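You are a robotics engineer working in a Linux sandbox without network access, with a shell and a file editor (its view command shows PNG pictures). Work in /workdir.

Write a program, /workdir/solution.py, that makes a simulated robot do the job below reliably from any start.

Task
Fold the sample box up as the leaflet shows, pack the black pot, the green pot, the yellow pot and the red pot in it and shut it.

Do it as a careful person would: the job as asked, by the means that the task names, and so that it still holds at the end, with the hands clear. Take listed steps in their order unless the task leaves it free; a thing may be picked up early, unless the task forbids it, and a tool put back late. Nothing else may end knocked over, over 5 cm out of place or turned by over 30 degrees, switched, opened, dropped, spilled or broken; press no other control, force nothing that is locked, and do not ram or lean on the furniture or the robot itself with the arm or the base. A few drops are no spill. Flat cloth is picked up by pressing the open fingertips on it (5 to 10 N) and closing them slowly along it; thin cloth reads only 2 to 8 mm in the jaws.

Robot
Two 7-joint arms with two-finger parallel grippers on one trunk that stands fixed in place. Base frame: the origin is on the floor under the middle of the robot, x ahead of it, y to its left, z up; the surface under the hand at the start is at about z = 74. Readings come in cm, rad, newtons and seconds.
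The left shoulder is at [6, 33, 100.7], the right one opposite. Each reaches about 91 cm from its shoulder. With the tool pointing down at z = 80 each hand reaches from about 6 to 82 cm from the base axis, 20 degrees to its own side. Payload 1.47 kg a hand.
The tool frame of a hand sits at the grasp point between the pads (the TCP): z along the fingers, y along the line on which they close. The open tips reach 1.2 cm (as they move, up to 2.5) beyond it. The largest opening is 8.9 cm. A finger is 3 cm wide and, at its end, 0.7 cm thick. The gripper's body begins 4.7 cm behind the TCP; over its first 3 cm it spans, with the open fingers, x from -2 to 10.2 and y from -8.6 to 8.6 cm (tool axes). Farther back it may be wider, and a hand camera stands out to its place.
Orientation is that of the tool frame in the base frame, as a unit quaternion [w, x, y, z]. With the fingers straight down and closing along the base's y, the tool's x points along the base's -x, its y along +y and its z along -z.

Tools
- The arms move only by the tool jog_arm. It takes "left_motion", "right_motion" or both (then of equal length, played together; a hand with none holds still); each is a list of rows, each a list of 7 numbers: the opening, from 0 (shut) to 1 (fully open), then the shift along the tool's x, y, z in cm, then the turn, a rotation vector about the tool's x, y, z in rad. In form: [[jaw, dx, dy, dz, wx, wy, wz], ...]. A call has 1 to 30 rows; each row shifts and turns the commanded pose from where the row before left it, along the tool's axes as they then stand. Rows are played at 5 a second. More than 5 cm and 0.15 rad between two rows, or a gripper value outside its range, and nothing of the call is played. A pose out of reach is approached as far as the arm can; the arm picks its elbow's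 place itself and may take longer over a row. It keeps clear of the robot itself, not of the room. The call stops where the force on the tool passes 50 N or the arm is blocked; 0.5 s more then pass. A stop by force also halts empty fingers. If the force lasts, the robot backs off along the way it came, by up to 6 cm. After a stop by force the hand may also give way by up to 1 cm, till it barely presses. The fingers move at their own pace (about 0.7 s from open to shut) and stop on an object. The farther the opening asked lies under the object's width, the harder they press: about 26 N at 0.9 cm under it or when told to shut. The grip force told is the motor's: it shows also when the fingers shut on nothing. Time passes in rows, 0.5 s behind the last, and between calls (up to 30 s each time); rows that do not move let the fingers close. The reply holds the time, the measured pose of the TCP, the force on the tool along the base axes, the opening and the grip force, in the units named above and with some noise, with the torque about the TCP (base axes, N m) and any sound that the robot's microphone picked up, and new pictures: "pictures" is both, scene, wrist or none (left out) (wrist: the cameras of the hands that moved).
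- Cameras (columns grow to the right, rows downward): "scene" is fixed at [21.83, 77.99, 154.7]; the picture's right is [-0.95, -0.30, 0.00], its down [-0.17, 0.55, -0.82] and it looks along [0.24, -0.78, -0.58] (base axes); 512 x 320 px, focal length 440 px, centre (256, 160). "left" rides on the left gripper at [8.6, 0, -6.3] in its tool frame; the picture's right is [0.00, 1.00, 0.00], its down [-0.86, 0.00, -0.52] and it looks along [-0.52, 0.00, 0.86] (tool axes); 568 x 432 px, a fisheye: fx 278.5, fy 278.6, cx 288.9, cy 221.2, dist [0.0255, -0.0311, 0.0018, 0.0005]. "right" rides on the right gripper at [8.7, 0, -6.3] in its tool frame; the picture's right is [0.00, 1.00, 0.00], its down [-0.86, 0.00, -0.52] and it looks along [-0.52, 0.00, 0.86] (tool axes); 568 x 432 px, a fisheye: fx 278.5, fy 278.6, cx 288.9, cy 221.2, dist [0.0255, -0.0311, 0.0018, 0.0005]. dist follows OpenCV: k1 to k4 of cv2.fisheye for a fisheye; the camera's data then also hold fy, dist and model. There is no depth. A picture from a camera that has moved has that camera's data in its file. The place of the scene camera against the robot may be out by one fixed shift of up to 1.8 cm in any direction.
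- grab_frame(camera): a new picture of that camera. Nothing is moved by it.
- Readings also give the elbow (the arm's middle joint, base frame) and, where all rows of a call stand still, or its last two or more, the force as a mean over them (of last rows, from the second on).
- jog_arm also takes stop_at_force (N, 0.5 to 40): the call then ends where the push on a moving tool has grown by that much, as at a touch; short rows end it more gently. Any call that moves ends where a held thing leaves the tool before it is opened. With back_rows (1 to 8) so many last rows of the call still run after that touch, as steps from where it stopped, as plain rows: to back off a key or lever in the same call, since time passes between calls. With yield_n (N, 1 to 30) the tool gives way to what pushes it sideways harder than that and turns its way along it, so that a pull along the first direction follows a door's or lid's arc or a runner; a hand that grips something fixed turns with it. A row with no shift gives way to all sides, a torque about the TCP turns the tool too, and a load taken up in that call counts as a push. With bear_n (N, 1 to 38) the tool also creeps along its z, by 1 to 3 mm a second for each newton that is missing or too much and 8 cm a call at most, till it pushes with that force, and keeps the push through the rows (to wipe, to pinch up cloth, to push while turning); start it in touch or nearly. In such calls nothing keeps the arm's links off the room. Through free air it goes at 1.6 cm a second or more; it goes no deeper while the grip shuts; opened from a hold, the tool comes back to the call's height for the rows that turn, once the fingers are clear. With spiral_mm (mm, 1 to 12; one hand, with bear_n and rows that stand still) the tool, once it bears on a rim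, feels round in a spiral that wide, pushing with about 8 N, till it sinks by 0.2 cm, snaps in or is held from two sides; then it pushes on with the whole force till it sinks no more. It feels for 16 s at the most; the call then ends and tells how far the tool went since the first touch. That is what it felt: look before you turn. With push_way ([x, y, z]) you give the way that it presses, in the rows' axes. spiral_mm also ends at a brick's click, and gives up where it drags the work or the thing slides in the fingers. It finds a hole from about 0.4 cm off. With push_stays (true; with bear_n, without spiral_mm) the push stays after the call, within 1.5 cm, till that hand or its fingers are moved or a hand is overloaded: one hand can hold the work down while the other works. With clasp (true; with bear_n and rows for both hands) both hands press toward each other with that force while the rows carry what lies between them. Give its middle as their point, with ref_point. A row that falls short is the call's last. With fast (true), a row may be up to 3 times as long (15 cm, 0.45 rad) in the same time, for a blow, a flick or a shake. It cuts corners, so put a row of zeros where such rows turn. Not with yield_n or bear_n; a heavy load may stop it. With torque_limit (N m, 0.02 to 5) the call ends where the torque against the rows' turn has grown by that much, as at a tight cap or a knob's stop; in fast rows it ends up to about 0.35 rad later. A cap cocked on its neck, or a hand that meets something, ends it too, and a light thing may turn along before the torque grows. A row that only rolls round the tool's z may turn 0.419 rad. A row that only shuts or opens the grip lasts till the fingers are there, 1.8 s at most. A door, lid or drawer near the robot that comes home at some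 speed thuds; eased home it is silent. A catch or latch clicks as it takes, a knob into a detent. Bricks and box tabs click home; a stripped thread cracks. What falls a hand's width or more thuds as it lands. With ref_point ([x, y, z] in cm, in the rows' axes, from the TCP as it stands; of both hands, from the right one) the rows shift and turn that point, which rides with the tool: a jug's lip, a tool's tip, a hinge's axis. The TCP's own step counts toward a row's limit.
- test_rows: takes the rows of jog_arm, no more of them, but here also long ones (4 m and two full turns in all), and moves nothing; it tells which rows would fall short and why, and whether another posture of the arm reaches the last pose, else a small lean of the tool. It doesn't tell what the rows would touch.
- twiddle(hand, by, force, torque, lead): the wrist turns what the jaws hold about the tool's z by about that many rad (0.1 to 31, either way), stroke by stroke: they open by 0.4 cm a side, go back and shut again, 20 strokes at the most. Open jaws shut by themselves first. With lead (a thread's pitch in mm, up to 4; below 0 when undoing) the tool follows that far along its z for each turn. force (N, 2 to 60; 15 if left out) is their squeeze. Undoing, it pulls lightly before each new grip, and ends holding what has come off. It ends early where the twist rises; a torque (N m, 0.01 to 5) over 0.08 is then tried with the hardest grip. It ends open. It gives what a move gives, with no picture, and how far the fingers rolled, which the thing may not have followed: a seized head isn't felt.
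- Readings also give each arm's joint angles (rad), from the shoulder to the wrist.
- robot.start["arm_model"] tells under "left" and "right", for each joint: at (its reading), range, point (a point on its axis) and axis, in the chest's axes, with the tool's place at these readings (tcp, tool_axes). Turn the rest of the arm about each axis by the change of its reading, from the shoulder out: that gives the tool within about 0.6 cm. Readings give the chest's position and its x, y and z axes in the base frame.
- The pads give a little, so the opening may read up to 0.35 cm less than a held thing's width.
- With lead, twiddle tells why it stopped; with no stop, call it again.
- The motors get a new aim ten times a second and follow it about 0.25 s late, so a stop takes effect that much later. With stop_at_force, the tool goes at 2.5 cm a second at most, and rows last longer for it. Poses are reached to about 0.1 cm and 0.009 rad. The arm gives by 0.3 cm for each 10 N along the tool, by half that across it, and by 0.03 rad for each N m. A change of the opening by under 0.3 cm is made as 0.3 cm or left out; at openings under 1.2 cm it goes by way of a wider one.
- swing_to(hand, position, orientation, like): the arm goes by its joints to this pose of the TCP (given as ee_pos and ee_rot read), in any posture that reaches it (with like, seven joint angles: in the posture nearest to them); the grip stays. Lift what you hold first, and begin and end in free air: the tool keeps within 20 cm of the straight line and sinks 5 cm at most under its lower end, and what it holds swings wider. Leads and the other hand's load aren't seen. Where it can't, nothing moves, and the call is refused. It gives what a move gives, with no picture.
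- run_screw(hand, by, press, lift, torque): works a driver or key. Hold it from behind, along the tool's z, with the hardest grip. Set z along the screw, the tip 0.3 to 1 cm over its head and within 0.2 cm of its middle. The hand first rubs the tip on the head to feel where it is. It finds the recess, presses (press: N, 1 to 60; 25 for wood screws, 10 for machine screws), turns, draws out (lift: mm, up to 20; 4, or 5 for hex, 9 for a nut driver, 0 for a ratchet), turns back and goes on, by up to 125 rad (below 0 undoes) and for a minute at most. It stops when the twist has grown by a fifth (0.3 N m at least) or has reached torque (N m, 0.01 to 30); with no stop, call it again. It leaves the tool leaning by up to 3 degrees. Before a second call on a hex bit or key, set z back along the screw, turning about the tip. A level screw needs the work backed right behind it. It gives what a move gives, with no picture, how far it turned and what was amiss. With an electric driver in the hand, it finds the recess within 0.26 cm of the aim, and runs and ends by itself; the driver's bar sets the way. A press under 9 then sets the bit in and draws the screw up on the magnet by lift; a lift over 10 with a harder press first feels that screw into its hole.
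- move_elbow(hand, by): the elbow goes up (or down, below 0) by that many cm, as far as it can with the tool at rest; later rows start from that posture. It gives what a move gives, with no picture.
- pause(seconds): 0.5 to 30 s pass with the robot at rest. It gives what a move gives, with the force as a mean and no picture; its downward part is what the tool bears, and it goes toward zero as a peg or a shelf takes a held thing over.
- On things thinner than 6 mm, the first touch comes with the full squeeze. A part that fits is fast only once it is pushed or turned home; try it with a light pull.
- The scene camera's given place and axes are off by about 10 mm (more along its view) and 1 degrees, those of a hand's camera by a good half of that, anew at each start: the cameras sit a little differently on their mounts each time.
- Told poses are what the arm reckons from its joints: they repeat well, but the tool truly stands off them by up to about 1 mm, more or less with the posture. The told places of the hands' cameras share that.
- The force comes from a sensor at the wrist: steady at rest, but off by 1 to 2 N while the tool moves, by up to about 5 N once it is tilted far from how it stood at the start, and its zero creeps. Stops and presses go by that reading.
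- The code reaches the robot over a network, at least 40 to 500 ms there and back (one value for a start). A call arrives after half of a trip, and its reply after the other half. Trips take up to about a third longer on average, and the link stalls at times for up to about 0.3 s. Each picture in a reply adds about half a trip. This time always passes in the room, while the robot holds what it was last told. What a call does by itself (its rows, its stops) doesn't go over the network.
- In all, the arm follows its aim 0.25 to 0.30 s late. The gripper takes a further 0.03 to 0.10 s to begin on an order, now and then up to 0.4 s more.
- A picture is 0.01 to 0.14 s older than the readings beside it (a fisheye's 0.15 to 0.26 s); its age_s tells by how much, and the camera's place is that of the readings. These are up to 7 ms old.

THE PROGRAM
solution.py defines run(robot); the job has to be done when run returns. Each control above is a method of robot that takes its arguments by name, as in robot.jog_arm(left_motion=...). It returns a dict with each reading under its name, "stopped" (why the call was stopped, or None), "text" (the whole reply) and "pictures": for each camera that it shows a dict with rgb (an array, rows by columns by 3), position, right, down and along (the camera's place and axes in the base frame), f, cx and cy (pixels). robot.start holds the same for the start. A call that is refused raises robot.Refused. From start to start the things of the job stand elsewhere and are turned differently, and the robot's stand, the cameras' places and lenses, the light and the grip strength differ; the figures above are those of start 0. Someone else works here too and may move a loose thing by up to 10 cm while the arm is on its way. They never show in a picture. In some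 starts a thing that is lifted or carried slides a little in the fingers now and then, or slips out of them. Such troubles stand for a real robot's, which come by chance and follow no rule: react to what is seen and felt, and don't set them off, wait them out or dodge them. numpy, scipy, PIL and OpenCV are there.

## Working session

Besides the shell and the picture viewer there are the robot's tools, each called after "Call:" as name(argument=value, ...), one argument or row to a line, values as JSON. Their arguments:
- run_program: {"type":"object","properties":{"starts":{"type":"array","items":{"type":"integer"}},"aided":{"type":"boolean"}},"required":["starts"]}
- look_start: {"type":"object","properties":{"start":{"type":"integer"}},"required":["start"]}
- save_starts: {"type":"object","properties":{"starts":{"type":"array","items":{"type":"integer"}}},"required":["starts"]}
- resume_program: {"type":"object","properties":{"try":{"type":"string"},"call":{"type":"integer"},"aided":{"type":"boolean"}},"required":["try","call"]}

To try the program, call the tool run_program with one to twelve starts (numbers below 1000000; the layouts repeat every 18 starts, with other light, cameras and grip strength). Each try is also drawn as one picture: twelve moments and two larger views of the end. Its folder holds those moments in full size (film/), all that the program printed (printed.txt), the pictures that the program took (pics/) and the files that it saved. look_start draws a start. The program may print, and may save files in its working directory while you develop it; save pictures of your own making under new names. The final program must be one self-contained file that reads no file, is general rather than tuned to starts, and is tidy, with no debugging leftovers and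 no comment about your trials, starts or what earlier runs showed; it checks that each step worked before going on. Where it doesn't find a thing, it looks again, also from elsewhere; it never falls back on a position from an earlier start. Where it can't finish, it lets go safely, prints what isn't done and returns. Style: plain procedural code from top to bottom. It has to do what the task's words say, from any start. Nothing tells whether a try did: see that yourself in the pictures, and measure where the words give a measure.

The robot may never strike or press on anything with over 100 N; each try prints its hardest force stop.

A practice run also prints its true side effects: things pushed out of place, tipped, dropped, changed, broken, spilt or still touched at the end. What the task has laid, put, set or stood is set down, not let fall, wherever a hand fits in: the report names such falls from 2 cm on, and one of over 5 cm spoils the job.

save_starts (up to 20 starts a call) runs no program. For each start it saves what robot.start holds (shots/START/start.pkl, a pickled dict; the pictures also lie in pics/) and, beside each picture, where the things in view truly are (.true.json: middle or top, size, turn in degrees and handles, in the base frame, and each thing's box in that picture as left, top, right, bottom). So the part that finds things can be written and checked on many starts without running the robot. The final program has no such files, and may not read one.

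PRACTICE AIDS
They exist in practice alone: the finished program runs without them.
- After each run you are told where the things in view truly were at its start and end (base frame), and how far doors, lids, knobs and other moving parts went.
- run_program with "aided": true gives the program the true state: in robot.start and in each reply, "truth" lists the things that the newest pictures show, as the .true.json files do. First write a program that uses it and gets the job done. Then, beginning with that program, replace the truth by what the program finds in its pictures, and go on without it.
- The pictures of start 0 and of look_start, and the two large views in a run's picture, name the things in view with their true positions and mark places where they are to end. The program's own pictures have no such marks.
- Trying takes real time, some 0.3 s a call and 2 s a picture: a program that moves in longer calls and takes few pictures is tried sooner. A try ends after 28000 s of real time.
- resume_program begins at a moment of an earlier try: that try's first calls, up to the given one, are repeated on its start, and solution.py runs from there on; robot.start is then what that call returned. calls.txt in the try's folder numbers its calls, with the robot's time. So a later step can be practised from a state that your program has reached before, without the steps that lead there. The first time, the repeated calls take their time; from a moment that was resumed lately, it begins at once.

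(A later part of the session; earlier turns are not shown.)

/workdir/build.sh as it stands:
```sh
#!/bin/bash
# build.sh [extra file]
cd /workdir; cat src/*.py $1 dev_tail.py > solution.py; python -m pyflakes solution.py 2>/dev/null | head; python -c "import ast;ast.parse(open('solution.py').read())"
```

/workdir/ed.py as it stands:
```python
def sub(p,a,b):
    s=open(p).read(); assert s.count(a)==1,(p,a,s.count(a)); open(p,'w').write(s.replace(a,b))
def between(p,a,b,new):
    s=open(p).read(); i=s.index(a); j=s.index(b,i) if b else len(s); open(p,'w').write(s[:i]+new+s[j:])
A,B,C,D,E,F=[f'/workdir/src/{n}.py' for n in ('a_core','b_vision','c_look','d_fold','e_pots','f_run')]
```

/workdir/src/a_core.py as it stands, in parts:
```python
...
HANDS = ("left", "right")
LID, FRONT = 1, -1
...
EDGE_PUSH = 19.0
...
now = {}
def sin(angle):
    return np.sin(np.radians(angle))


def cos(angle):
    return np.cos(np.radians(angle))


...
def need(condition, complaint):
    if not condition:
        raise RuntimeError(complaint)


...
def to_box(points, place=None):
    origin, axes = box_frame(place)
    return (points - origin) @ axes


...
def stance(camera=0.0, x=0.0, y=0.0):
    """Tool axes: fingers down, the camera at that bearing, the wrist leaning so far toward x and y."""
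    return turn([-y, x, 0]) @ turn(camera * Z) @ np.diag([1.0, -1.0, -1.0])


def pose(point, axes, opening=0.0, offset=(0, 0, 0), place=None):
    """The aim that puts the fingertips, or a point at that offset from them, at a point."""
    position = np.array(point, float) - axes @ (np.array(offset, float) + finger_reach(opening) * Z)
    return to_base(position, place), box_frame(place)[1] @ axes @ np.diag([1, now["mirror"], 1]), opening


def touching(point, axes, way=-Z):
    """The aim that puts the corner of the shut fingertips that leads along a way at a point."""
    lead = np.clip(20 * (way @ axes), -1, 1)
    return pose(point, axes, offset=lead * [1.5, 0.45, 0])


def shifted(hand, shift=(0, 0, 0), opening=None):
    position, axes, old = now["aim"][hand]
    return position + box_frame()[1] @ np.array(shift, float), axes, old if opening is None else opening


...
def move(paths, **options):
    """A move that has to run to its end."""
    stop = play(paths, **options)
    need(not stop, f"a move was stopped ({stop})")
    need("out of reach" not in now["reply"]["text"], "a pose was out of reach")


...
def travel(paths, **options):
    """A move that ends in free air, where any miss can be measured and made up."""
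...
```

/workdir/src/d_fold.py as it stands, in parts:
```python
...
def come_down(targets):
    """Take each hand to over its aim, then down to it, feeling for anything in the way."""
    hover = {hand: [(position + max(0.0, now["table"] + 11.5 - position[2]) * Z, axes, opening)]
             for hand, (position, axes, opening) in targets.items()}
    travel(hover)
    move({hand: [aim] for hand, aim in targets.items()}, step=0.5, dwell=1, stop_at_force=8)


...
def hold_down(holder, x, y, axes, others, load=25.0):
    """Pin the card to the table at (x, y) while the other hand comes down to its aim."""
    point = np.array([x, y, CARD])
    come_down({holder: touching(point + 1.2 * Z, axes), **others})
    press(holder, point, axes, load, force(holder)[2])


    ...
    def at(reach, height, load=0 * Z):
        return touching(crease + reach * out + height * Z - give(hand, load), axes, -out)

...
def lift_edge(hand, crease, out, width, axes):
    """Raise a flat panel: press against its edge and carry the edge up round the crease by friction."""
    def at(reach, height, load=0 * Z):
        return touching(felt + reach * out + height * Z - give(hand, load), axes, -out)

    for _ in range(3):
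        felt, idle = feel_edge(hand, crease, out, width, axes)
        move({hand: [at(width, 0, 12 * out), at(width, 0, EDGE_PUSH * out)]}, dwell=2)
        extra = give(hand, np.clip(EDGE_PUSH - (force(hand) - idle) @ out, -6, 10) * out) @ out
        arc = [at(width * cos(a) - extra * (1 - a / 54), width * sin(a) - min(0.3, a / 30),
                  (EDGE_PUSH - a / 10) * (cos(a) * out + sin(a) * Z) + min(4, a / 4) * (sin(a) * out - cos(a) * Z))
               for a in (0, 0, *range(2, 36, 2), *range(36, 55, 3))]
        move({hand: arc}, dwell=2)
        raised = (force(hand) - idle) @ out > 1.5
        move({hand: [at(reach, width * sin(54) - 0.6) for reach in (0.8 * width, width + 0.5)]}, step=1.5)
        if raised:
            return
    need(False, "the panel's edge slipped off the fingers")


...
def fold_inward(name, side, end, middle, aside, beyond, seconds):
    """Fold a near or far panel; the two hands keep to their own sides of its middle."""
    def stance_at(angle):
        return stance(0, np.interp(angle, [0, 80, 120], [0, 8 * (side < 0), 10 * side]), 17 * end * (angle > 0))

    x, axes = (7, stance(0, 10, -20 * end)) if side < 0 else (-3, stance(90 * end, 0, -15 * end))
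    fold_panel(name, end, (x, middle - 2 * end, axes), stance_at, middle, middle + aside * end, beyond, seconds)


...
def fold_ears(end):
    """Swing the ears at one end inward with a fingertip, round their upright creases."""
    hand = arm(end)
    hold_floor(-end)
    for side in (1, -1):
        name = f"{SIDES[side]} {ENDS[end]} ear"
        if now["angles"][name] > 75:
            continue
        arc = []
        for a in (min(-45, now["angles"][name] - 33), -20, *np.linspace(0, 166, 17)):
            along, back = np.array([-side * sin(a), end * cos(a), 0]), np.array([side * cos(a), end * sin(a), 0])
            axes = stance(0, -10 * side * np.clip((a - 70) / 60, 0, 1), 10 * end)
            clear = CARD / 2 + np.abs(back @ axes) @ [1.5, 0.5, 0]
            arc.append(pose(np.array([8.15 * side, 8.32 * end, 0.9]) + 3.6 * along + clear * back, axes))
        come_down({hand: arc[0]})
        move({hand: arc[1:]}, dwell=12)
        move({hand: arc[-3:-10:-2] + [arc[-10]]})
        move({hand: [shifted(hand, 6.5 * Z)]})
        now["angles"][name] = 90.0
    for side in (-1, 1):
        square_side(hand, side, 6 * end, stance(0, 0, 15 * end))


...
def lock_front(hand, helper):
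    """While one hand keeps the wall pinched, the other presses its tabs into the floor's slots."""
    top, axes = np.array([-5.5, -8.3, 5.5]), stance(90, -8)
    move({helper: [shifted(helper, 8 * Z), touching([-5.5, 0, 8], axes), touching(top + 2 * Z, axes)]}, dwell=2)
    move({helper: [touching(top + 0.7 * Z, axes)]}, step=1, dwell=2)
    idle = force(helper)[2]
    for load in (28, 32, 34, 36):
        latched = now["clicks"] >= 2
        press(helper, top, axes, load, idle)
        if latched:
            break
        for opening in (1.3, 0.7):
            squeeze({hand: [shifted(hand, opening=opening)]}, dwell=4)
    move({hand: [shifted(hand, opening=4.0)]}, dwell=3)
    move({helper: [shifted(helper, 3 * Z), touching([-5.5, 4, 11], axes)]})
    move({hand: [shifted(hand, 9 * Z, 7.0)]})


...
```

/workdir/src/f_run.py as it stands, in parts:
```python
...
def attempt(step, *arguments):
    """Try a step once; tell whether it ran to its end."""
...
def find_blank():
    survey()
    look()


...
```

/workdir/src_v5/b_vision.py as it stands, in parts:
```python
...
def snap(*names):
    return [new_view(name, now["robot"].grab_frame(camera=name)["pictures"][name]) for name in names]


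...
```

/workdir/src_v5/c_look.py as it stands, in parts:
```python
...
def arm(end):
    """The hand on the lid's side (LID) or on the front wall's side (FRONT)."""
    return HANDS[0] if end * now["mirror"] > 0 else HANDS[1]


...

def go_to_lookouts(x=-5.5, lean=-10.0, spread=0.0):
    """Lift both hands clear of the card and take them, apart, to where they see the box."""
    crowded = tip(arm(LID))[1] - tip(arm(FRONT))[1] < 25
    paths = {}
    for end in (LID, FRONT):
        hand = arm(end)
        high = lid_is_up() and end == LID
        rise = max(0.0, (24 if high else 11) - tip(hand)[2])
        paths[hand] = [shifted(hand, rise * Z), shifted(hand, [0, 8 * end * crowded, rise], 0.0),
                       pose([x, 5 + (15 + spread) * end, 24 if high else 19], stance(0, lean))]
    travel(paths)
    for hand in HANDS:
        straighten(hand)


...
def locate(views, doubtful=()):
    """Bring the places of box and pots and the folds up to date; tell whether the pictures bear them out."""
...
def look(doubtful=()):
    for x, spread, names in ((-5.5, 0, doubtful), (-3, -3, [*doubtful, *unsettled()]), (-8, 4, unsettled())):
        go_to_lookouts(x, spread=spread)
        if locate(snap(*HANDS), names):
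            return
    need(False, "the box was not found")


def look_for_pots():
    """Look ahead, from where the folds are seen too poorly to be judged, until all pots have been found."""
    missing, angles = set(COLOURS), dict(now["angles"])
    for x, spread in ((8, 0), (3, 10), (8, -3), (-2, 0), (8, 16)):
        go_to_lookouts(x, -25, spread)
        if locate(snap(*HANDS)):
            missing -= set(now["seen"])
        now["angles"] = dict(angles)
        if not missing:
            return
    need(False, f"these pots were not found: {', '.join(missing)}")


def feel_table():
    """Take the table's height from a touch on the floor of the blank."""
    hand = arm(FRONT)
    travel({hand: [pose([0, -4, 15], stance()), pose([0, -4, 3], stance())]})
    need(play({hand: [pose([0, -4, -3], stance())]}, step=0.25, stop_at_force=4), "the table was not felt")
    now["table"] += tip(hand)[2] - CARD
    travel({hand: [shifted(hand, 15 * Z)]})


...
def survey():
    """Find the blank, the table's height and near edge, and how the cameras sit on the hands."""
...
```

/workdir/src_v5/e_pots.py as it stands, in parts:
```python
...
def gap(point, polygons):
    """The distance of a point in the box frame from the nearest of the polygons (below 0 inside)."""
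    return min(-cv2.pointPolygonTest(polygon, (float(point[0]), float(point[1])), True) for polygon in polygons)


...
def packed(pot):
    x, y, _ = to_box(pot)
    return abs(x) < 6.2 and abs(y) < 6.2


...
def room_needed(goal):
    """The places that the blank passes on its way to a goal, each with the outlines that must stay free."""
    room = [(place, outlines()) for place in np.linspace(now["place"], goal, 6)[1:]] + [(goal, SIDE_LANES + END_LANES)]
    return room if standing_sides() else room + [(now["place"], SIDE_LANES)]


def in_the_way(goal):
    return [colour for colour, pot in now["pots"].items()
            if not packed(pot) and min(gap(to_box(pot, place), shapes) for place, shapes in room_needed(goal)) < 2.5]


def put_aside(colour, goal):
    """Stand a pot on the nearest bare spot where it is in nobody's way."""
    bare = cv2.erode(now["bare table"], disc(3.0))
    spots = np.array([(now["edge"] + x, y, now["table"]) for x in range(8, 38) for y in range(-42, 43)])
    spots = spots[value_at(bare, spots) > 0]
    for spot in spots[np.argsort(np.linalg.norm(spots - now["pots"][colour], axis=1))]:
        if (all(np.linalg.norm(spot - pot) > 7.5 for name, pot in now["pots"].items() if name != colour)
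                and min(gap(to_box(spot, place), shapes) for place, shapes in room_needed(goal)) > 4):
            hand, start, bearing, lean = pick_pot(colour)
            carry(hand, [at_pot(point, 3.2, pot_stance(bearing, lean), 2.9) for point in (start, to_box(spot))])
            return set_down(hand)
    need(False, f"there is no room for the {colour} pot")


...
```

```bash
cd /workdir && cat > /tmp/e4.py <<'EOF'
exec(open('/workdir/ed.py').read())
between(D,'''    hover = {hand: [(position''','''    move({hand: [aim] for hand''','''    for hand, (position, axes, opening) in targets.items():
        travel({hand: [(position + max(0.0, now["table"] + 11.5 - position[2]) * Z, axes, opening)]})
''')
sub(D,'''come_down({holder: touching(point + 1.2 * Z, axes), **others})''','''come_down({**others, holder: touching(point + 1.2 * Z, axes)})''')
sub(D,'''(-3, stance(90 * end, 0, -15 * end))''','''(-3, stance(90 * end, 0, -21 * end))''')
between(D,'''        arc = [at(width * cos(a) - extra''','''        move({hand: arc}, dwell=2)
        raised''','''        arc = []
        for a in (0, 0, *range(2, 36, 2), *range(36, 55, 3)):
            along, back = cos(a) * out + sin(a) * Z, sin(a) * out - cos(a) * Z
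            load = np.interp(a, [0, 25, 54], [EDGE_PUSH, 16.5, 7]) * along + min(4, a / 4) * back
            arc.append(at(width * cos(a) - extra * (1 - a / 54), width * sin(a) - min(0.3, a / 30), load))
''')
sub(D,'''np.array([-5.5, -8.3, 5.5]), stance(90, -8)
    move({helper: [shifted(helper, 8 * Z), touching([-5.5, 0, 8], axes), touching(top + 2 * Z, axes)]}, dwell=2)
''','''np.array([-6, -8.3, 5.5]), stance(90, -12)
    move({helper: [shifted(helper, 7 * Z), touching([-6, 0, 7.2], axes), touching(top + 1.6 * Z, axes)]}, dwell=2)
''')
sub(D,'''move({helper: [shifted(helper, 3 * Z), touching([-5.5, 4, 11], axes)]})''','''move({helper: [touching(top + 1.6 * Z, axes), touching([-6, 0, 7.2], axes), touching([-6, 4, 11], axes)]})''')
sub(C,'''    hand = arm(FRONT)
    travel({hand: [pose([0, -4, 15]''','''    hand = arm(FRONT)
    go_to_lookouts(-2, spread=4)
    travel({hand: [pose([0, -4, 15]''')
sub(C,'''        go_to_lookouts(x, spread=spread)
        if locate(snap(*HANDS), names):''','''        if attempt(go_to_lookouts, x, -10, spread) and locate(snap(*HANDS), names):''')
sub(C,'''        go_to_lookouts(x, -25, spread)
        if locate(snap(*HANDS)):''','''        if attempt(go_to_lookouts, x, -25, spread) and locate(snap(*HANDS)):''')
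sub(C,'''go_to_lookouts(-2, spread=4)''','''go_to_lookouts(-2, -10, 4)''')
sub(C,'''def go_to_lookouts(x=-5.5, lean=-10.0, spread=0.0):''','''def go_to_lookouts(x, lean, spread):''')
sub(F,'''    survey()
    look()''','''    need(attempt(survey) or attempt(survey), "the blank was not found")
    look()''')
between(E,'''def in_the_way(goal):''','''

def put_aside''','''def in_the_way(goal):
    margin = 2.3 if goal is now["place"] else 3.0
    return [colour for colour, pot in now["pots"].items()
            if not packed(pot) and min(gap(to_box(pot, place), shapes) for place, shapes in room_needed(goal)) < margin]
''')
EOF
python /tmp/e4.py && ./build.sh; awk 'length>120{print FILENAME": "FNR}' src/*.py; grep -n 'go_to_lookouts' src/*.py; grep -n 'come_down(' src/*.py
```

```text
src/c_look.py:14:def go_to_lookouts(x, lean, spread):
src/c_look.py:61:        if attempt(go_to_lookouts, x, -10, spread) and locate(snap(*HANDS), names):
src/c_look.py:70:        if attempt(go_to_lookouts, x, -25, spread) and locate(snap(*HANDS)):
src/c_look.py:81:    go_to_lookouts(-2, -10, 4)
src/d_fold.py:5:def come_down(targets):
src/d_fold.py:27:    come_down({**others, holder: touching(point + 1.2 * Z, axes)})
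src/d_fold.py:175:        come_down({hand: arc[0]})
src/d_fold.py:203:        come_down({hand: at_front(hand, -17.6, 2.2)})
src/d_fold.py:207:        come_down({hand: at_front(hand, -19.8, 3)})
src/d_fold.py:238:    come_down({hand: (*astride_front(270)[:2], 4.0) if rolled else astride_front(55)})
src/d_fold.py:356:        come_down({helper: before_box(-9.6, 2.5, 25)})
src/e_pots.py:145:    come_down({hand: pose(grip, stance(90), 3.5)})
```

Call:
run_program(
  starts=[36,58,67,72,73,76,79,83,85,87,89,93],
  aided=true,
)

```text
start 36: the program ran to its end; ended at 871 s after 356 calls; force stops 0; side effects: none; picture: runs/071_start36/film.png
truly, at the start (base frame, cm): sample box middle [45.7, -18.4, 74.1], turned -165.0 degrees; black pot middle [66.4, -24.6, 75.2], turned 146.0 degrees; sample box inside top [45.8, -18.6, 74.3], turned -165.0 degrees; green pot middle [64.5, 5.4, 75.2], turned -21.0 degrees; yellow pot middle [66.0, -0.9, 75.2], turned -92.0 degrees; red pot middle [62.6, -13.9, 75.2], turned -84.0 degrees; sample box inner wall middle [41.3, -2.1, 74.1], turned to -0.0 degrees (shut 90.0, open 0.0); sample box wall top middle [42.0, -4.8, 74.1], turned to -0.0 degrees (shut 90.0, open 0.0); sample box right back ear middle [38.3, -32.0, 74.1], turned to 0.0 degrees (shut 90.0, open 0.0); sample box left front ear middle [53.1, -4.8, 74.1], turned to -0.0 degrees (shut 90.0, open 0.0); sample box back wall middle [48.7, -29.3, 74.1], turned to -0.0 degrees (shut 90.0, open 0.0); sample box front wall middle [42.8, -7.6, 74.1], turned to -0.0 degrees (shut 90.0, open 0.0); sample box right lid wing middle [42.2, -42.5, 74.1], turned to 0.0 degrees (shut 90.0, open 0.0); sample box lid middle [51.5, -39.6, 74.1], turned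 to 0.0 degrees (shut 90.0, open 0.0); sample box right side middle [35.4, -21.2, 74.1], turned to -0.0 degrees (shut 90.0, open 0.0); sample box left back ear middle [59.0, -26.4, 74.1], turned to 0.0 degrees (shut 90.0, open 0.0)
truly, at the end (base frame, cm): sample box inside top [44.2, 5.9, 74.3], turned -179.0 degrees; sample box wall top middle [44.1, 14.4, 79.3], turned to 87.2 degrees (shut 90.0, open 0.0); sample box front wall middle [44.1, 14.8, 76.7], turned to 89.4 degrees (shut 90.0, open 0.0); sample box inner wall middle [44.1, 14.1, 76.8], turned to 92.0 degrees (shut 90.0, open 0.0); sample box lid flap middle [44.1, 13.6, 76.5], turned to 85.1 degrees (shut 90.0, open 0.0); sample box lid middle [44.3, 5.4, 78.9], turned to 94.6 degrees (shut 90.0, open 0.0); sample box right lid wing middle [36.7, 5.5, 76.9], turned to 95.4 degrees (shut 90.0, open 0.0); sample box right side middle [36.1, 5.9, 76.7], turned to 89.7 degrees (shut 90.0, open 0.0); sample box left lid wing middle [51.8, 5.8, 76.9], turned to 95.1 degrees (shut 90.0, open 0.0); sample box left side middle [52.4, 6.2, 76.7], turned to 89.7 degrees (shut 90.0, open 0.0); sample box back wall middle [44.4, -2.7, 76.7], turned to 87.7 degrees (shut 90.0, open 0.0)
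truly, parts that move: sample box inner wall turns from 90 (shut) to 0 (open) degrees: -0 at the start, -0 to 132.5 on the way, 92 at the end; sample box wall top turns from 90 (shut) to 0 (open) degrees: -0 at the start, -0.2 to 89.2 on the way, 87.2 at the end; sample box right back ear turns from 90 (shut) to 0 (open) degrees: 0 at the start, -20.8 to 163.3 on the way, 90.8 at the end; sample box left front ear turns from 90 (shut) to 0 (open) degrees: -0 at the start, -27.9 to 160.1 on the way, 89.6 at the end; sample box back wall turns from 90 (shut) to 0 (open) degrees: -0 at the start, -0.6 to 90.5 on the way, 87.7 at the end; sample box front wall turns from 90 (shut) to 0 (open) degrees: -0 at the start, -0.1 to 90.5 on the way, 89.4 at the end; sample box right lid wing turns from 90 (shut) to 0 (open) degrees: 0 at the start, -0.2 to 166.5 on the way, 95.4 at the end; sample box lid turns from 90 (shut) to 0 (open) degrees: 0 at the start, -0.3 to 94.6 on the way, 94.6 at the end
The box is folded, packed and shut.

start 58: the program ran to its end; ended at 972 s after 362 calls; force stops 0; side effects: none; picture: runs/071_start58/film.png
truly, at the start (base frame, cm): sample box middle [39.1, -7.7, 74.1], turned -4.0 degrees; black pot middle [57.5, 8.1, 75.2], turned -38.0 degrees; sample box inside top [39.1, -7.5, 74.3], turned -4.0 degrees; green pot middle [49.9, -28.2, 75.2], turned -153.0 degrees; yellow pot middle [56.9, -6.9, 75.2], turned -82.0 degrees; red pot middle [57.3, -14.6, 75.2], turned -52.0 degrees; sample box right front ear middle [49.0, -19.7, 74.1], turned to -0.0 degrees (shut 90.0, open 0.0); sample box inner wall middle [37.9, -24.6, 74.1], turned to -0.0 degrees (shut 90.0, open 0.0); sample box wall top middle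 [38.1, -21.8, 74.1], turned to -0.0 degrees (shut 90.0, open 0.0); sample box front wall middle [38.3, -18.9, 74.1], turned to -0.0 degrees (shut 90.0, open 0.0); sample box lid middle [40.7, 14.2, 74.1], turned to 0.0 degrees (shut 90.0, open 0.0); sample box right lid wing middle [50.4, 13.8, 74.1], turned to 0.0 degrees (shut 90.0, open 0.0); sample box back wall middle [39.9, 3.5, 74.1], turned to -0.0 degrees (shut 90.0, open 0.0); sample box right back ear middle [50.6, 2.7, 74.1], turned to 0.0 degrees (shut 90.0, open 0.0); sample box right side middle [49.8, -8.5, 74.1], turned to -0.0 degrees (shut 90.0, open 0.0); sample box lid flap middle [41.4, 24.4, 74.1], turned to 0.0 degrees (shut 90.0, open 0.0)
truly, at the end (base frame, cm): sample box inside top [39.6, -7.8, 74.3], turned -4.0 degrees; sample box wall top middle [39.0, -16.3, 79.3], turned to 87.2 degrees (shut 90.0, open 0.0); sample box front wall middle [39.0, -16.7, 76.7], turned to 89.4 degrees (shut 90.0, open 0.0); sample box inner wall middle [39.1, -15.9, 76.8], turned to 92.0 degrees (shut 90.0, open 0.0); sample box lid flap middle [39.1, -15.5, 76.5], turned to 85.3 degrees (shut 90.0, open 0.0); sample box lid middle [39.6, -7.3, 78.9], turned to 94.5 degrees (shut 90.0, open 0.0); sample box left lid wing middle [32.1, -7.1, 76.9], turned to 96.0 degrees (shut 90.0, open 0.0); sample box left side middle [31.4, -7.4, 76.7], turned to 89.7 degrees (shut 90.0, open 0.0); sample box right lid wing middle [47.1, -8.0, 76.9], turned to 94.9 degrees (shut 90.0, open 0.0); sample box right side middle [47.7, -8.5, 76.7], turned to 89.7 degrees (shut 90.0, open 0.0); sample box back wall middle [40.2, 0.8, 76.7], turned to 87.8 degrees (shut 90.0, open 0.0); sample box leaflet middle [73.0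, -4.5, 87.3], turned -94.0 degrees
truly, parts that move: sample box right front ear turns from 90 (shut) to 0 (open) degrees: -0 at the start, -27.4 to 162.1 on the way, 89.6 at the end; sample box inner wall turns from 90 (shut) to 0 (open) degrees: -0 at the start, -0 to 133.1 on the way, 92 at the end; sample box wall top turns from 90 (shut) to 0 (open) degrees: -0 at the start, -0.3 to 89.2 on the way, 87.2 at the end; sample box front wall turns from 90 (shut) to 0 (open) degrees: -0 at the start, -0.2 to 90.5 on the way, 89.4 at the end; sample box lid turns from 90 (shut) to 0 (open) degrees: 0 at the start, -1.3 to 94.5 on the way, 94.5 at the end; sample box right lid wing turns from 90 (shut) to 0 (open) degrees: 0 at the start, 0 to 164.3 on the way, 94.9 at the end; sample box back wall turns from 90 (shut) to 0 (open) degrees: -0 at the start, -0.7 to 90.5 on the way, 87.8 at the end; sample box right back ear turns from 90 (shut) to 0 (open) degrees: 0 at the start, -27.4 to 161.7 on the way, 90.4 at the end
The box is folded, packed and shut.

start 67: the program ran to its end; ended at 904 s after 371 calls; force stops 0; side effects: none; picture: runs/071_start67/film.png
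truly, at the start (base frame, cm): sample box middle [36.3, -13.9, 74.1], turned -162.0 degrees; black pot middle [43.8, 9.2, 75.2], turned 62.0 degrees; sample box inside top [36.4, -14.0, 74.3], turned -162.0 degrees; green pot middle [50.7, 16.6, 75.2], turned 127.0 degrees; yellow pot middle [57.4, -2.9, 75.2], turned -96.0 degrees; red pot middle [56.7, -14.2, 75.2], turned 106.0 degrees; sample box back wall middle [39.9, -24.5, 74.1], turned to -0.0 degrees (shut 90.0, open 0.0); sample box left back ear middle [50.0, -21.1, 74.1], turned to 0.0 degrees (shut 90.0, open 0.0); sample box left front ear middle [42.9, 0.2, 74.1], turned to -0.0 degrees (shut 90.0, open 0.0); sample box left side middle [46.5, -10.5, 74.1], turned to -0.0 degrees (shut 90.0, open 0.0); sample box inner wall middle [31.0, 2.2, 74.1], turned to -0.0 degrees (shut 90.0, open 0.0); sample box right back ear middle [29.7, -27.8, 74.1], turned to 0.0 degrees (shut 90.0, open 0.0); sample box lid middle [43.3, -34.7, 74.1], turned to 0.0 degrees (shut 90.0, open 0.0); sample box wall top middle [31.9, -0.5, 74.1], turned to -0.0 degrees (shut 90.0, open 0.0); sample box right side middle [26.2, -17.2, 74.1], turned to -0.0 degrees (shut 90.0, open 0.0); sample box left lid wing middle [52.6, -31.9, 74.1], turned to 0.0 degrees (shut 90.0, open 0.0)
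truly, at the end (base frame, cm): sample box inside top [39.6, 4.1, 74.3], turned -180.0 degrees; sample box wall top middle [39.5, 12.7, 79.3], turned to 87.9 degrees (shut 90.0, open 0.0); sample box front wall middle [39.5, 13.0, 76.7], turned to 89.4 degrees (shut 90.0, open 0.0); sample box inner wall middle [39.5, 12.3, 76.8], turned to 91.3 degrees (shut 90.0, open 0.0); sample box lid flap middle [39.5, 11.8, 76.5], turned to 85.1 degrees (shut 90.0, open 0.0); sample box lid middle [39.6, 3.6, 78.9], turned to 94.6 degrees (shut 90.0, open 0.0); sample box right lid wing middle [32.1, 3.8, 76.9], turned to 95.5 degrees (shut 90.0, open 0.0); sample box right side middle [31.4, 4.3, 76.7], turned to 89.7 degrees (shut 90.0, open 0.0); sample box left lid wing middle [47.2, 3.9, 76.9], turned to 93.6 degrees (shut 90.0, open 0.0); sample box left side middle [47.7, 4.3, 76.7], turned to 89.7 degrees (shut 90.0, open 0.0); sample box back wall middle [39.6, -4.5, 76.7], turned to 87.7 degrees (shut 90.0, open 0.0); sample box leaflet middle [73.5, -4.1, 87.3], turned -93.0 degrees
truly, parts that move: sample box back wall turns from 90 (shut) to 0 (open) degrees: -0 at the start, -0.9 to 90.5 on the way, 87.7 at the end; sample box left back ear turns from 90 (shut) to 0 (open) degrees: 0 at the start, -24.3 to 161.8 on the way, 90.1 at the end; sample box left front ear turns from 90 (shut) to 0 (open) degrees: -0 at the start, -24.3 to 162.3 on the way, 89.6 at the end; sample box left side turns from 90 (shut) to 0 (open) degrees: -0 at the start, -0 to 144.9 on the way, 89.7 at the end; sample box inner wall turns from 90 (shut) to 0 (open) degrees: -0 at the start, -0 to 130.3 on the way, 91.3 at the end; sample box right back ear turns from 90 (shut) to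 0 (open) degrees: 0 at the start, -21.1 to 166.2 on the way, 92.6 at the end; sample box lid turns from 90 (shut) to 0 (open) degrees: 0 at the start, -1.4 to 94.6 on the way, 94.6 at the end; sample box wall top turns from 90 (shut) to 0 (open) degrees: -0 at the start, -0.6 to 89.8 on the way, 87.9 at the end
The box is folded, packed and shut.

start 72: the program ran to its end; ended at 909 s after 359 calls; force stops 0; side effects: none; picture: runs/071_start72/film.png
truly, at the start (base frame, cm): sample box middle [45.7, -18.4, 74.1], turned -165.0 degrees; black pot middle [66.4, -24.6, 75.2], turned 146.0 degrees; sample box inside top [45.8, -18.6, 74.3], turned -165.0 degrees; green pot middle [64.5, 5.4, 75.2], turned -21.0 degrees; yellow pot middle [66.0, -0.9, 75.2], turned -92.0 degrees; red pot middle [62.6, -13.9, 75.2], turned -84.0 degrees; sample box inner wall middle [41.3, -2.1, 74.1], turned to -0.0 degrees (shut 90.0, open 0.0); sample box wall top middle [42.0, -4.8, 74.1], turned to -0.0 degrees (shut 90.0, open 0.0); sample box left front ear middle [53.1, -4.8, 74.1], turned to -0.0 degrees (shut 90.0, open 0.0); sample box front wall middle [42.8, -7.6, 74.1], turned to -0.0 degrees (shut 90.0, open 0.0); sample box right front ear middle [32.5, -10.4, 74.1], turned to -0.0 degrees (shut 90.0, open 0.0); sample box right back ear middle [38.3, -32.0, 74.1], turned to 0.0 degrees (shut 90.0, open 0.0); sample box back wall middle [48.7, -29.3, 74.1], turned to -0.0 degrees (shut 90.0, open 0.0); sample box right side middle [35.4, -21.2, 74.1], turned to -0.0 degrees (shut 90.0, open 0.0); sample box left side middle [56.1, -15.6, 74.1], turned to -0.0 degrees (shut 90.0, open 0.0); sample box right lid wing middle [42.2,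 -42.5, 74.1], turned to 0.0 degrees (shut 90.0, open 0.0)
truly, at the end (base frame, cm): sample box inside top [44.1, 5.7, 74.3], turned -179.0 degrees; sample box wall top middle [43.9, 14.3, 79.3], turned to 88.0 degrees (shut 90.0, open 0.0); sample box front wall middle [43.9, 14.6, 76.7], turned to 89.4 degrees (shut 90.0, open 0.0); sample box inner wall middle [43.9, 13.9, 76.8], turned to 91.2 degrees (shut 90.0, open 0.0); sample box lid flap middle [43.9, 13.4, 76.5], turned to 85.1 degrees (shut 90.0, open 0.0); sample box lid middle [44.1, 5.2, 78.9], turned to 94.6 degrees (shut 90.0, open 0.0); sample box right lid wing middle [36.5, 5.3, 76.9], turned to 94.2 degrees (shut 90.0, open 0.0); sample box right side middle [35.9, 5.8, 76.7], turned to 89.7 degrees (shut 90.0, open 0.0); sample box left lid wing middle [51.6, 5.6, 76.9], turned to 94.2 degrees (shut 90.0, open 0.0); sample box left side middle [52.2, 6.1, 76.7], turned to 89.7 degrees (shut 90.0, open 0.0); sample box back wall middle [44.2, -2.8, 76.7], turned to 87.7 degrees (shut 90.0, open 0.0)
truly, parts that move: sample box inner wall turns from 90 (shut) to 0 (open) degrees: -0 at the start, -0 to 128.7 on the way, 91.2 at the end; sample box wall top turns from 90 (shut) to 0 (open) degrees: -0 at the start, -0 to 89.8 on the way, 88 at the end; sample box left front ear turns from 90 (shut) to 0 (open) degrees: -0 at the start, -24.9 to 163.8 on the way, 89.6 at the end; sample box front wall turns from 90 (shut) to 0 (open) degrees: -0 at the start, -0.1 to 90.5 on the way, 89.4 at the end; sample box right front ear turns from 90 (shut) to 0 (open) degrees: -0 at the start, -19.2 to 162.7 on the way, 89.6 at the end; sample box right back ear turns from 90 (shut) to 0 (open)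 degrees: 0 at the start, -19.2 to 163.6 on the way, 91.2 at the end; sample box back wall turns from 90 (shut) to 0 (open) degrees: -0 at the start, -1.1 to 90.5 on the way, 87.7 at the end; sample box right side turns from 90 (shut) to 0 (open) degrees: -0 at the start, -0.1 to 143 on the way, 89.7 at the end
The box is folded, packed and shut.

start 73: the program ran to its end; ended at 1033 s after 422 calls; force stops 1, the hardest at 50 N; side effects: none; picture: runs/071_start73/film.png
truly, at the start (base frame, cm): sample box middle [34.7, -13.6, 74.1], turned -6.0 degrees; black pot middle [54.8, -4.4, 75.2], turned -26.0 degrees; sample box inside top [34.8, -13.5, 74.3], turned -6.0 degrees; green pot middle [50.2, 19.9, 75.2], turned 35.0 degrees; yellow pot middle [55.1, 7.9, 75.2], turned -29.0 degrees; red pot middle [54.4, -12.2, 75.2], turned 117.0 degrees; sample box right front ear middle [44.3, -25.9, 74.1], turned to -0.0 degrees (shut 90.0, open 0.0); sample box right side middle [45.4, -14.7, 74.1], turned to -0.0 degrees (shut 90.0, open 0.0); sample box right lid wing middle [46.6, 7.5, 74.1], turned to 0.0 degrees (shut 90.0, open 0.0); sample box lid middle [37.0, 8.2, 74.1], turned to 0.0 degrees (shut 90.0, open 0.0); sample box lid flap middle [38.0, 18.4, 74.1], turned to 0.0 degrees (shut 90.0, open 0.0); sample box wall top middle [33.3, -27.7, 74.1], turned to -0.0 degrees (shut 90.0, open 0.0); sample box front wall middle [33.6, -24.8, 74.1], turned to -0.0 degrees (shut 90.0, open 0.0); sample box inner wall middle [33.0, -30.5, 74.1], turned to -0.0 degrees (shut 90.0, open 0.0); sample box right back ear middle [46.5, -3.6, 74.1], turned to 0.0 degrees (shut 90.0, open 0.0); sample box back wall middle [35.9, -2.5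, 74.1], turned to -0.0 degrees (shut 90.0, open 0.0)
truly, at the end (base frame, cm): sample box inside top [39.4, -6.1, 74.3], turned 0.0 degrees; sample box wall top middle [39.3, -14.7, 79.3], turned to 87.3 degrees (shut 90.0, open 0.0); sample box front wall middle [39.3, -15.0, 76.7], turned to 89.4 degrees (shut 90.0, open 0.0); sample box inner wall middle [39.3, -14.3, 76.8], turned to 91.9 degrees (shut 90.0, open 0.0); sample box lid flap middle [39.3, -13.8, 76.5], turned to 85.1 degrees (shut 90.0, open 0.0); sample box lid middle [39.4, -5.6, 78.9], turned to 94.6 degrees (shut 90.0, open 0.0); sample box left lid wing middle [31.8, -5.8, 76.9], turned to 93.5 degrees (shut 90.0, open 0.0); sample box left side middle [31.2, -6.2, 76.7], turned to 89.7 degrees (shut 90.0, open 0.0); sample box right lid wing middle [47.0, -5.9, 76.9], turned to 93.7 degrees (shut 90.0, open 0.0); sample box right side middle [47.6, -6.4, 76.7], turned to 89.7 degrees (shut 90.0, open 0.0); sample box back wall middle [39.5, 2.5, 76.7], turned to 87.7 degrees (shut 90.0, open 0.0); sample box leaflet middle [71.0, 1.9, 87.3], turned -91.0 degrees
truly, parts that move: sample box right front ear turns from 90 (shut) to 0 (open) degrees: -0 at the start, -27 to 162.9 on the way, 89.6 at the end; sample box right side turns from 90 (shut) to 0 (open) degrees: -0 at the start, -0 to 145.9 on the way, 89.7 at the end; sample box right lid wing turns from 90 (shut) to 0 (open) degrees: 0 at the start, 0 to 163.2 on the way, 93.7 at the end; sample box lid turns from 90 (shut) to 0 (open) degrees: 0 at the start, -0.5 to 94.6 on the way, 94.6 at the end; sample box lid flap turns from 90 (shut) to 0 (open) degrees: 0 at the start, 0 to 122.5 on the way, 85.1 at the end; sample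 box wall top turns from 90 (shut) to 0 (open) degrees: -0 at the start, -15.8 to 89.6 on the way, 87.3 at the end; sample box front wall turns from 90 (shut) to 0 (open) degrees: -0 at the start, -0.1 to 90.6 on the way, 89.4 at the end; sample box inner wall turns from 90 (shut) to 0 (open) degrees: -0 at the start, -0 to 138 on the way, 91.9 at the end
put_aside: the pot slipped out of the fingers
fold_front: a move was stopped (stopped in row 3 (left hand): the force on the tool passed its limit at 50 N (the readings are from after the stop); the commanded pose is now the measured one)
The box is folded, packed and shut.

start 76: the program ran to its end; ended at 905 s after 357 calls; force stops 0; side effects: none; picture: runs/071_start76/film.png
truly, at the start (base frame, cm): sample box middle [39.1, -7.7, 74.1], turned -4.0 degrees; black pot middle [57.5, 8.1, 75.2], turned -38.0 degrees; sample box inside top [39.1, -7.5, 74.3], turned -4.0 degrees; green pot middle [49.9, -28.2, 75.2], turned -153.0 degrees; yellow pot middle [56.9, -6.9, 75.2], turned -82.0 degrees; red pot middle [57.3, -14.6, 75.2], turned -52.0 degrees; sample box lid middle [40.7, 14.2, 74.1], turned to 0.0 degrees (shut 90.0, open 0.0); sample box right lid wing middle [50.4, 13.8, 74.1], turned to 0.0 degrees (shut 90.0, open 0.0); sample box back wall middle [39.9, 3.5, 74.1], turned to -0.0 degrees (shut 90.0, open 0.0); sample box lid flap middle [41.4, 24.4, 74.1], turned to 0.0 degrees (shut 90.0, open 0.0); sample box right back ear middle [50.6, 2.7, 74.1], turned to 0.0 degrees (shut 90.0, open 0.0); sample box left lid wing middle [31.1, 15.2, 74.1], turned to 0.0 degrees (shut 90.0, open 0.0); sample box left back ear middle [29.3, 4.2, 74.1], turned to 0.0 degrees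 (shut 90.0, open 0.0); sample box inner wall middle [37.9, -24.6, 74.1], turned to -0.0 degrees (shut 90.0, open 0.0); sample box wall top middle [38.1, -21.8, 74.1], turned to -0.0 degrees (shut 90.0, open 0.0); sample box front wall middle [38.3, -18.9, 74.1], turned to -0.0 degrees (shut 90.0, open 0.0)
truly, at the end (base frame, cm): sample box inside top [39.5, -7.9, 74.3], turned -3.0 degrees; sample box wall top middle [39.0, -16.4, 79.3], turned to 87.3 degrees (shut 90.0, open 0.0); sample box front wall middle [39.0, -16.8, 76.7], turned to 89.4 degrees (shut 90.0, open 0.0); sample box inner wall middle [39.0, -16.1, 76.8], turned to 91.9 degrees (shut 90.0, open 0.0); sample box lid flap middle [39.1, -15.6, 76.5], turned to 85.1 degrees (shut 90.0, open 0.0); sample box lid middle [39.5, -7.4, 78.9], turned to 94.6 degrees (shut 90.0, open 0.0); sample box left lid wing middle [31.9, -7.2, 76.9], turned to 93.1 degrees (shut 90.0, open 0.0); sample box left side middle [31.3, -7.7, 76.7], turned to 89.7 degrees (shut 90.0, open 0.0); sample box right lid wing middle [47.1, -8.1, 76.9], turned to 93.5 degrees (shut 90.0, open 0.0); sample box right side middle [47.6, -8.5, 76.7], turned to 89.7 degrees (shut 90.0, open 0.0); sample box back wall middle [39.9, 0.7, 76.7], turned to 87.7 degrees (shut 90.0, open 0.0); sample box leaflet middle [73.0, -4.5, 87.3], turned -94.0 degrees
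truly, parts that move: sample box lid turns from 90 (shut) to 0 (open) degrees: 0 at the start, -1.3 to 94.6 on the way, 94.6 at the end; sample box right lid wing turns from 90 (shut) to 0 (open) degrees: 0 at the start, 0 to 162.8 on the way, 93.5 at the end; sample box back wall turns from 90 (shut) to 0 (open) degrees: -0 at the start, -0.7 to 90.5 on the way, 87.7 at the end; sample box lid flap turns from 90 (shut) to 0 (open) degrees: 0 at the start, 0 to 119.8 on the way, 85.1 at the end; sample box right back ear turns from 90 (shut) to 0 (open) degrees: 0 at the start, -26.3 to 161.4 on the way, 90.1 at the end; sample box left lid wing turns from 90 (shut) to 0 (open) degrees: 0 at the start, -0.1 to 162.3 on the way, 93.1 at the end; sample box left back ear turns from 90 (shut) to 0 (open) degrees: 0 at the start, -21.9 to 163.8 on the way, 91.2 at the end; sample box inner wall turns from 90 (shut) to 0 (open) degrees: -0 at the start, -0 to 131 on the way, 91.9 at the end
The box is folded, packed and shut.

start 79: the program ran to its end; ended at 867 s after 350 calls; force stops 0; side effects: none; picture: runs/071_start79/film.png
truly, at the start (base frame, cm): sample box middle [39.3, -18.8, 74.1], turned -7.0 degrees; black pot middle [58.4, -6.6, 75.2], turned 31.0 degrees; sample box inside top [39.4, -18.6, 74.3], turned -7.0 degrees; green pot middle [60.9, 0.4, 75.2], turned 147.0 degrees; yellow pot middle [58.0, 14.6, 75.2], turned 101.0 degrees; red pot middle [61.5, -19.0, 75.2], turned 117.0 degrees; sample box front wall middle [38.1, -29.9, 74.1], turned to -0.0 degrees (shut 90.0, open 0.0); sample box right side middle [50.0, -20.0, 74.1], turned to -0.0 degrees (shut 90.0, open 0.0); sample box wall top middle [37.7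, -32.8, 74.1], turned to -0.0 degrees (shut 90.0, open 0.0); sample box right front ear middle [48.7, -31.1, 74.1], turned to -0.0 degrees (shut 90.0, open 0.0); sample box left side middle [28.7, -17.5, 74.1], turned to -0.0 degrees (shut 90.0, open 0.0); sample box inner wall middle [37.4, -35.6, 74.1], turned to -0.0 degrees (shut 90.0, open 0.0); sample box back wall middle [40.6, -7.6, 74.1], turned to -0.0 degrees (shut 90.0, open 0.0); sample box left front ear middle [27.4, -28.7, 74.1], turned to -0.0 degrees (shut 90.0, open 0.0); sample box lid middle [41.8, 3.0, 74.1], turned to 0.0 degrees (shut 90.0, open 0.0); sample box lid flap middle [43.0, 13.2, 74.1], turned to 0.0 degrees (shut 90.0, open 0.0)
truly, at the end (base frame, cm): sample box inside top [39.7, -5.7, 74.3], turned 0.0 degrees; sample box wall top middle [39.7, -14.2, 79.3], turned to 87.9 degrees (shut 90.0, open 0.0); sample box front wall middle [39.7, -14.5, 76.7], turned to 89.4 degrees (shut 90.0, open 0.0); sample box inner wall middle [39.7, -13.8, 76.8], turned to 91.3 degrees (shut 90.0, open 0.0); sample box lid flap middle [39.7, -13.4, 76.5], turned to 85.1 degrees (shut 90.0, open 0.0); sample box lid middle [39.7, -5.2, 78.9], turned to 94.6 degrees (shut 90.0, open 0.0); sample box left lid wing middle [32.1, -5.4, 76.9], turned to 92.7 degrees (shut 90.0, open 0.0); sample box left side middle [31.5, -5.8, 76.7], turned to 89.7 degrees (shut 90.0, open 0.0); sample box right lid wing middle [47.3, -5.4, 76.9], turned to 93.4 degrees (shut 90.0, open 0.0); sample box right side middle [47.8, -5.9, 76.7], turned to 89.7 degrees (shut 90.0, open 0.0); sample box back wall middle [39.7, 2.9, 76.7], turned to 87.7 degrees (shut 90.0, open 0.0)
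truly, parts that move: sample box front wall turns from 90 (shut) to 0 (open) degrees: -0 at the start, -0.1 to 90.5 on the way, 89.4 at the end; sample box right side turns from 90 (shut) to 0 (open) degrees: -0 at the start, -0 to 145.5 on the way, 89.7 at the end; sample box wall top turns from 90 (shut) to 0 (open) degrees: -0 at the start, -0 to 89.8 on the way, 87.9 at the end; sample box right front ear turns from 90 (shut) to 0 (open) degrees: -0 at the start, -25.9 to 164.8 on the way, 89.6 at the end; sample box left side turns from 90 (shut) to 0 (open) degrees: -0 at the start, -0.1 to 144.1 on the way, 89.7 at the end; sample box inner wall turns from 90 (shut) to 0 (open) degrees: -0 at the start, -0 to 130.3 on the way, 91.3 at the end; sample box back wall turns from 90 (shut) to 0 (open) degrees: -0 at the start, -1.1 to 90.5 on the way, 87.7 at the end; sample box left front ear turns from 90 (shut) to 0 (open) degrees: -0 at the start, -22.3 to 163.3 on the way, 89.6 at the end
The box is folded, packed and shut.

start 83: the program ran to its end; ended at 875 s after 363 calls; force stops 0; side effects: none; picture: runs/071_start83/film.png
truly, at the start (base frame, cm): sample box middle [42.7, -3.5, 74.1], turned 27.0 degrees; black pot middle [63.3, -2.4, 75.2], turned 151.0 degrees; sample box inside top [42.6, -3.3, 74.3], turned 27.0 degrees; green pot middle [56.6, 14.0, 75.2], turned 57.0 degrees; yellow pot middle [59.6, 5.0, 75.2], turned 19.0 degrees; red pot middle [56.8, -26.5, 75.2], turned -71.0 degrees; sample box left front ear middle [38.2, -18.3, 74.1], turned to -0.0 degrees (shut 90.0, open 0.0); sample box front wall middle [47.7, -13.5, 74.1], turned to -0.0 degrees (shut 90.0, open 0.0); sample box wall top middle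 [49.0, -16.1, 74.1], turned to -0.0 degrees (shut 90.0, open 0.0); sample box inner wall middle [50.3, -18.6, 74.1], turned to -0.0 degrees (shut 90.0, open 0.0); sample box right back ear middle [47.2, 11.3, 74.1], turned to 0.0 degrees (shut 90.0, open 0.0); sample box right lid wing middle [41.3, 20.8, 74.1], turned to 0.0 degrees (shut 90.0, open 0.0); sample box left side middle [33.1, -8.3, 74.1], turned to -0.0 degrees (shut 90.0, open 0.0); sample box back wall middle [37.6, 6.6, 74.1], turned to -0.0 degrees (shut 90.0, open 0.0); sample box lid middle [32.8, 16.1, 74.1], turned to 0.0 degrees (shut 90.0, open 0.0); sample box right front ear middle [57.3, -8.7, 74.1], turned to -0.0 degrees (shut 90.0, open 0.0)
truly, at the end (base frame, cm): sample box inside top [39.2, -3.7, 74.3], turned -1.0 degrees; sample box wall top middle [39.1, -12.2, 79.3], turned to 86.7 degrees (shut 90.0, open 0.0); sample box front wall middle [39.1, -12.5, 76.7], turned to 89.4 degrees (shut 90.0, open 0.0); sample box inner wall middle [39.1, -11.8, 76.8], turned to 92.5 degrees (shut 90.0, open 0.0); sample box lid flap middle [39.1, -11.4, 76.5], turned to 85.2 degrees (shut 90.0, open 0.0); sample box lid middle [39.2, -3.2, 78.9], turned to 94.6 degrees (shut 90.0, open 0.0); sample box left lid wing middle [31.6, -3.3, 76.9], turned to 93.5 degrees (shut 90.0, open 0.0); sample box left side middle [31.1, -3.8, 76.7], turned to 89.7 degrees (shut 90.0, open 0.0); sample box right lid wing middle [46.7, -3.5, 76.9], turned to 95.0 degrees (shut 90.0, open 0.0); sample box right side middle [47.4, -3.9, 76.7], turned to 89.7 degrees (shut 90.0, open 0.0); sample box back wall middle [39.3, 4.9, 76.7], turned to 87.7 degrees (shut 90.0, open 0.0)
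truly, parts that move: sample box left front ear turns from 90 (shut) to 0 (open) degrees: -0 at the start, -23.4 to 164.3 on the way, 89.6 at the end; sample box front wall turns from 90 (shut) to 0 (open) degrees: -0 at the start, -0.1 to 90.6 on the way, 89.4 at the end; sample box wall top turns from 90 (shut) to 0 (open) degrees: -0 at the start, -0.2 to 88.7 on the way, 86.7 at the end; sample box inner wall turns from 90 (shut) to 0 (open) degrees: -0 at the start, -0 to 130.3 on the way, 92.5 at the end; sample box right back ear turns from 90 (shut) to 0 (open) degrees: 0 at the start, -21.4 to 161.8 on the way, 90 at the end; sample box right lid wing turns from 90 (shut) to 0 (open) degrees: 0 at the start, -0.1 to 165.6 on the way, 95 at the end; sample box left side turns from 90 (shut) to 0 (open) degrees: -0 at the start, -0.1 to 144.5 on the way, 89.7 at the end; sample box back wall turns from 90 (shut) to 0 (open) degrees: -0 at the start, -0.3 to 90.5 on the way, 87.7 at the end
put_aside: the black pot was not caught
The box is folded, packed and shut.

start 85: the program ran to its end; ended at 952 s after 373 calls; force stops 0; side effects: none; picture: runs/071_start85/film.png
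truly, at the start (base frame, cm): sample box middle [36.3, -13.9, 74.1], turned -162.0 degrees; black pot middle [43.8, 9.2, 75.2], turned 62.0 degrees; sample box inside top [36.4, -14.0, 74.3], turned -162.0 degrees; green pot middle [50.7, 16.6, 75.2], turned 127.0 degrees; yellow pot middle [57.4, -2.9, 75.2], turned -96.0 degrees; red pot middle [56.7, -14.2, 75.2], turned 106.0 degrees; sample box back wall middle [39.9, -24.5, 74.1], turned to -0.0 degrees (shut 90.0, open 0.0); sample box left back ear middle [50.0, -21.1, 74.1], turned to 0.0 degrees (shut 90.0, open 0.0); sample box left front ear middle [42.9, 0.2, 74.1], turned to -0.0 degrees (shut 90.0, open 0.0); sample box left lid wing middle [52.6, -31.9, 74.1], turned to 0.0 degrees (shut 90.0, open 0.0); sample box lid middle [43.3, -34.7, 74.1], turned to 0.0 degrees (shut 90.0, open 0.0); sample box inner wall middle [31.0, 2.2, 74.1], turned to -0.0 degrees (shut 90.0, open 0.0); sample box left side middle [46.5, -10.5, 74.1], turned to -0.0 degrees (shut 90.0, open 0.0); sample box wall top middle [31.9, -0.5, 74.1], turned to -0.0 degrees (shut 90.0, open 0.0); sample box right back ear middle [29.7, -27.8, 74.1], turned to 0.0 degrees (shut 90.0, open 0.0); sample box right lid wing middle [34.2, -38.0, 74.1], turned to 0.0 degrees (shut 90.0, open 0.0)
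truly, at the end (base frame, cm): sample box inside top [39.5, 3.6, 74.3], turned -180.0 degrees; sample box wall top middle [39.5, 12.2, 79.3], turned to 89.7 degrees (shut 90.0, open 0.0); sample box front wall middle [39.5, 12.5, 76.7], turned to 89.4 degrees (shut 90.0, open 0.0); sample box inner wall middle [39.5, 11.8, 76.7], turned to 89.5 degrees (shut 90.0, open 0.0); sample box lid flap middle [39.5, 11.3, 76.5], turned to 85.1 degrees (shut 90.0, open 0.0); sample box lid middle [39.5, 3.1, 78.9], turned to 94.6 degrees (shut 90.0, open 0.0); sample box right lid wing middle [31.9, 3.3, 76.9], turned to 91.8 degrees (shut 90.0, open 0.0); sample box right side middle [31.4, 3.8, 76.7], turned to 89.7 degrees (shut 90.0, open 0.0); sample box left lid wing middle [47.1, 3.4, 76.9], turned to 91.9 degrees (shut 90.0, open 0.0); sample box left side middle [47.7, 3.8, 76.7], turned to 89.7 degrees (shut 90.0, open 0.0); sample box back wall middle [39.5, -5.0, 76.7], turned to 87.7 degrees (shut 90.0, open 0.0); sample box leaflet middle [73.5, -4.1, 87.3], turned -93.0 degrees
truly, parts that move: sample box back wall turns from 90 (shut) to 0 (open) degrees: -0 at the start, -0.7 to 90.5 on the way, 87.7 at the end; sample box left back ear turns from 90 (shut) to 0 (open) degrees: 0 at the start, -27.9 to 163.8 on the way, 91.4 at the end; sample box left front ear turns from 90 (shut) to 0 (open) degrees: -0 at the start, -27.9 to 161.1 on the way, 89.6 at the end; sample box left lid wing turns from 90 (shut) to 0 (open) degrees: 0 at the start, 0 to 159.9 on the way, 91.9 at the end; sample box lid turns from 90 (shut) to 0 (open) degrees: 0 at the start, -0.9 to 94.6 on the way, 94.6 at the end; sample box inner wall turns from 90 (shut) to 0 (open)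 degrees: -0 at the start, -0 to 109.8 on the way, 89.5 at the end; sample box left side turns from 90 (shut) to 0 (open) degrees: -0 at the start, -0 to 146.6 on the way, 89.7 at the end; sample box wall top turns from 90 (shut) to 0 (open) degrees: -0 at the start, -0.1 to 91.1 on the way, 89.7 at the end
The box is folded, packed and shut.

start 87: the program ran to its end; ended at 954 s after 355 calls; force stops 0; side effects: none; picture: runs/071_start87/film.png
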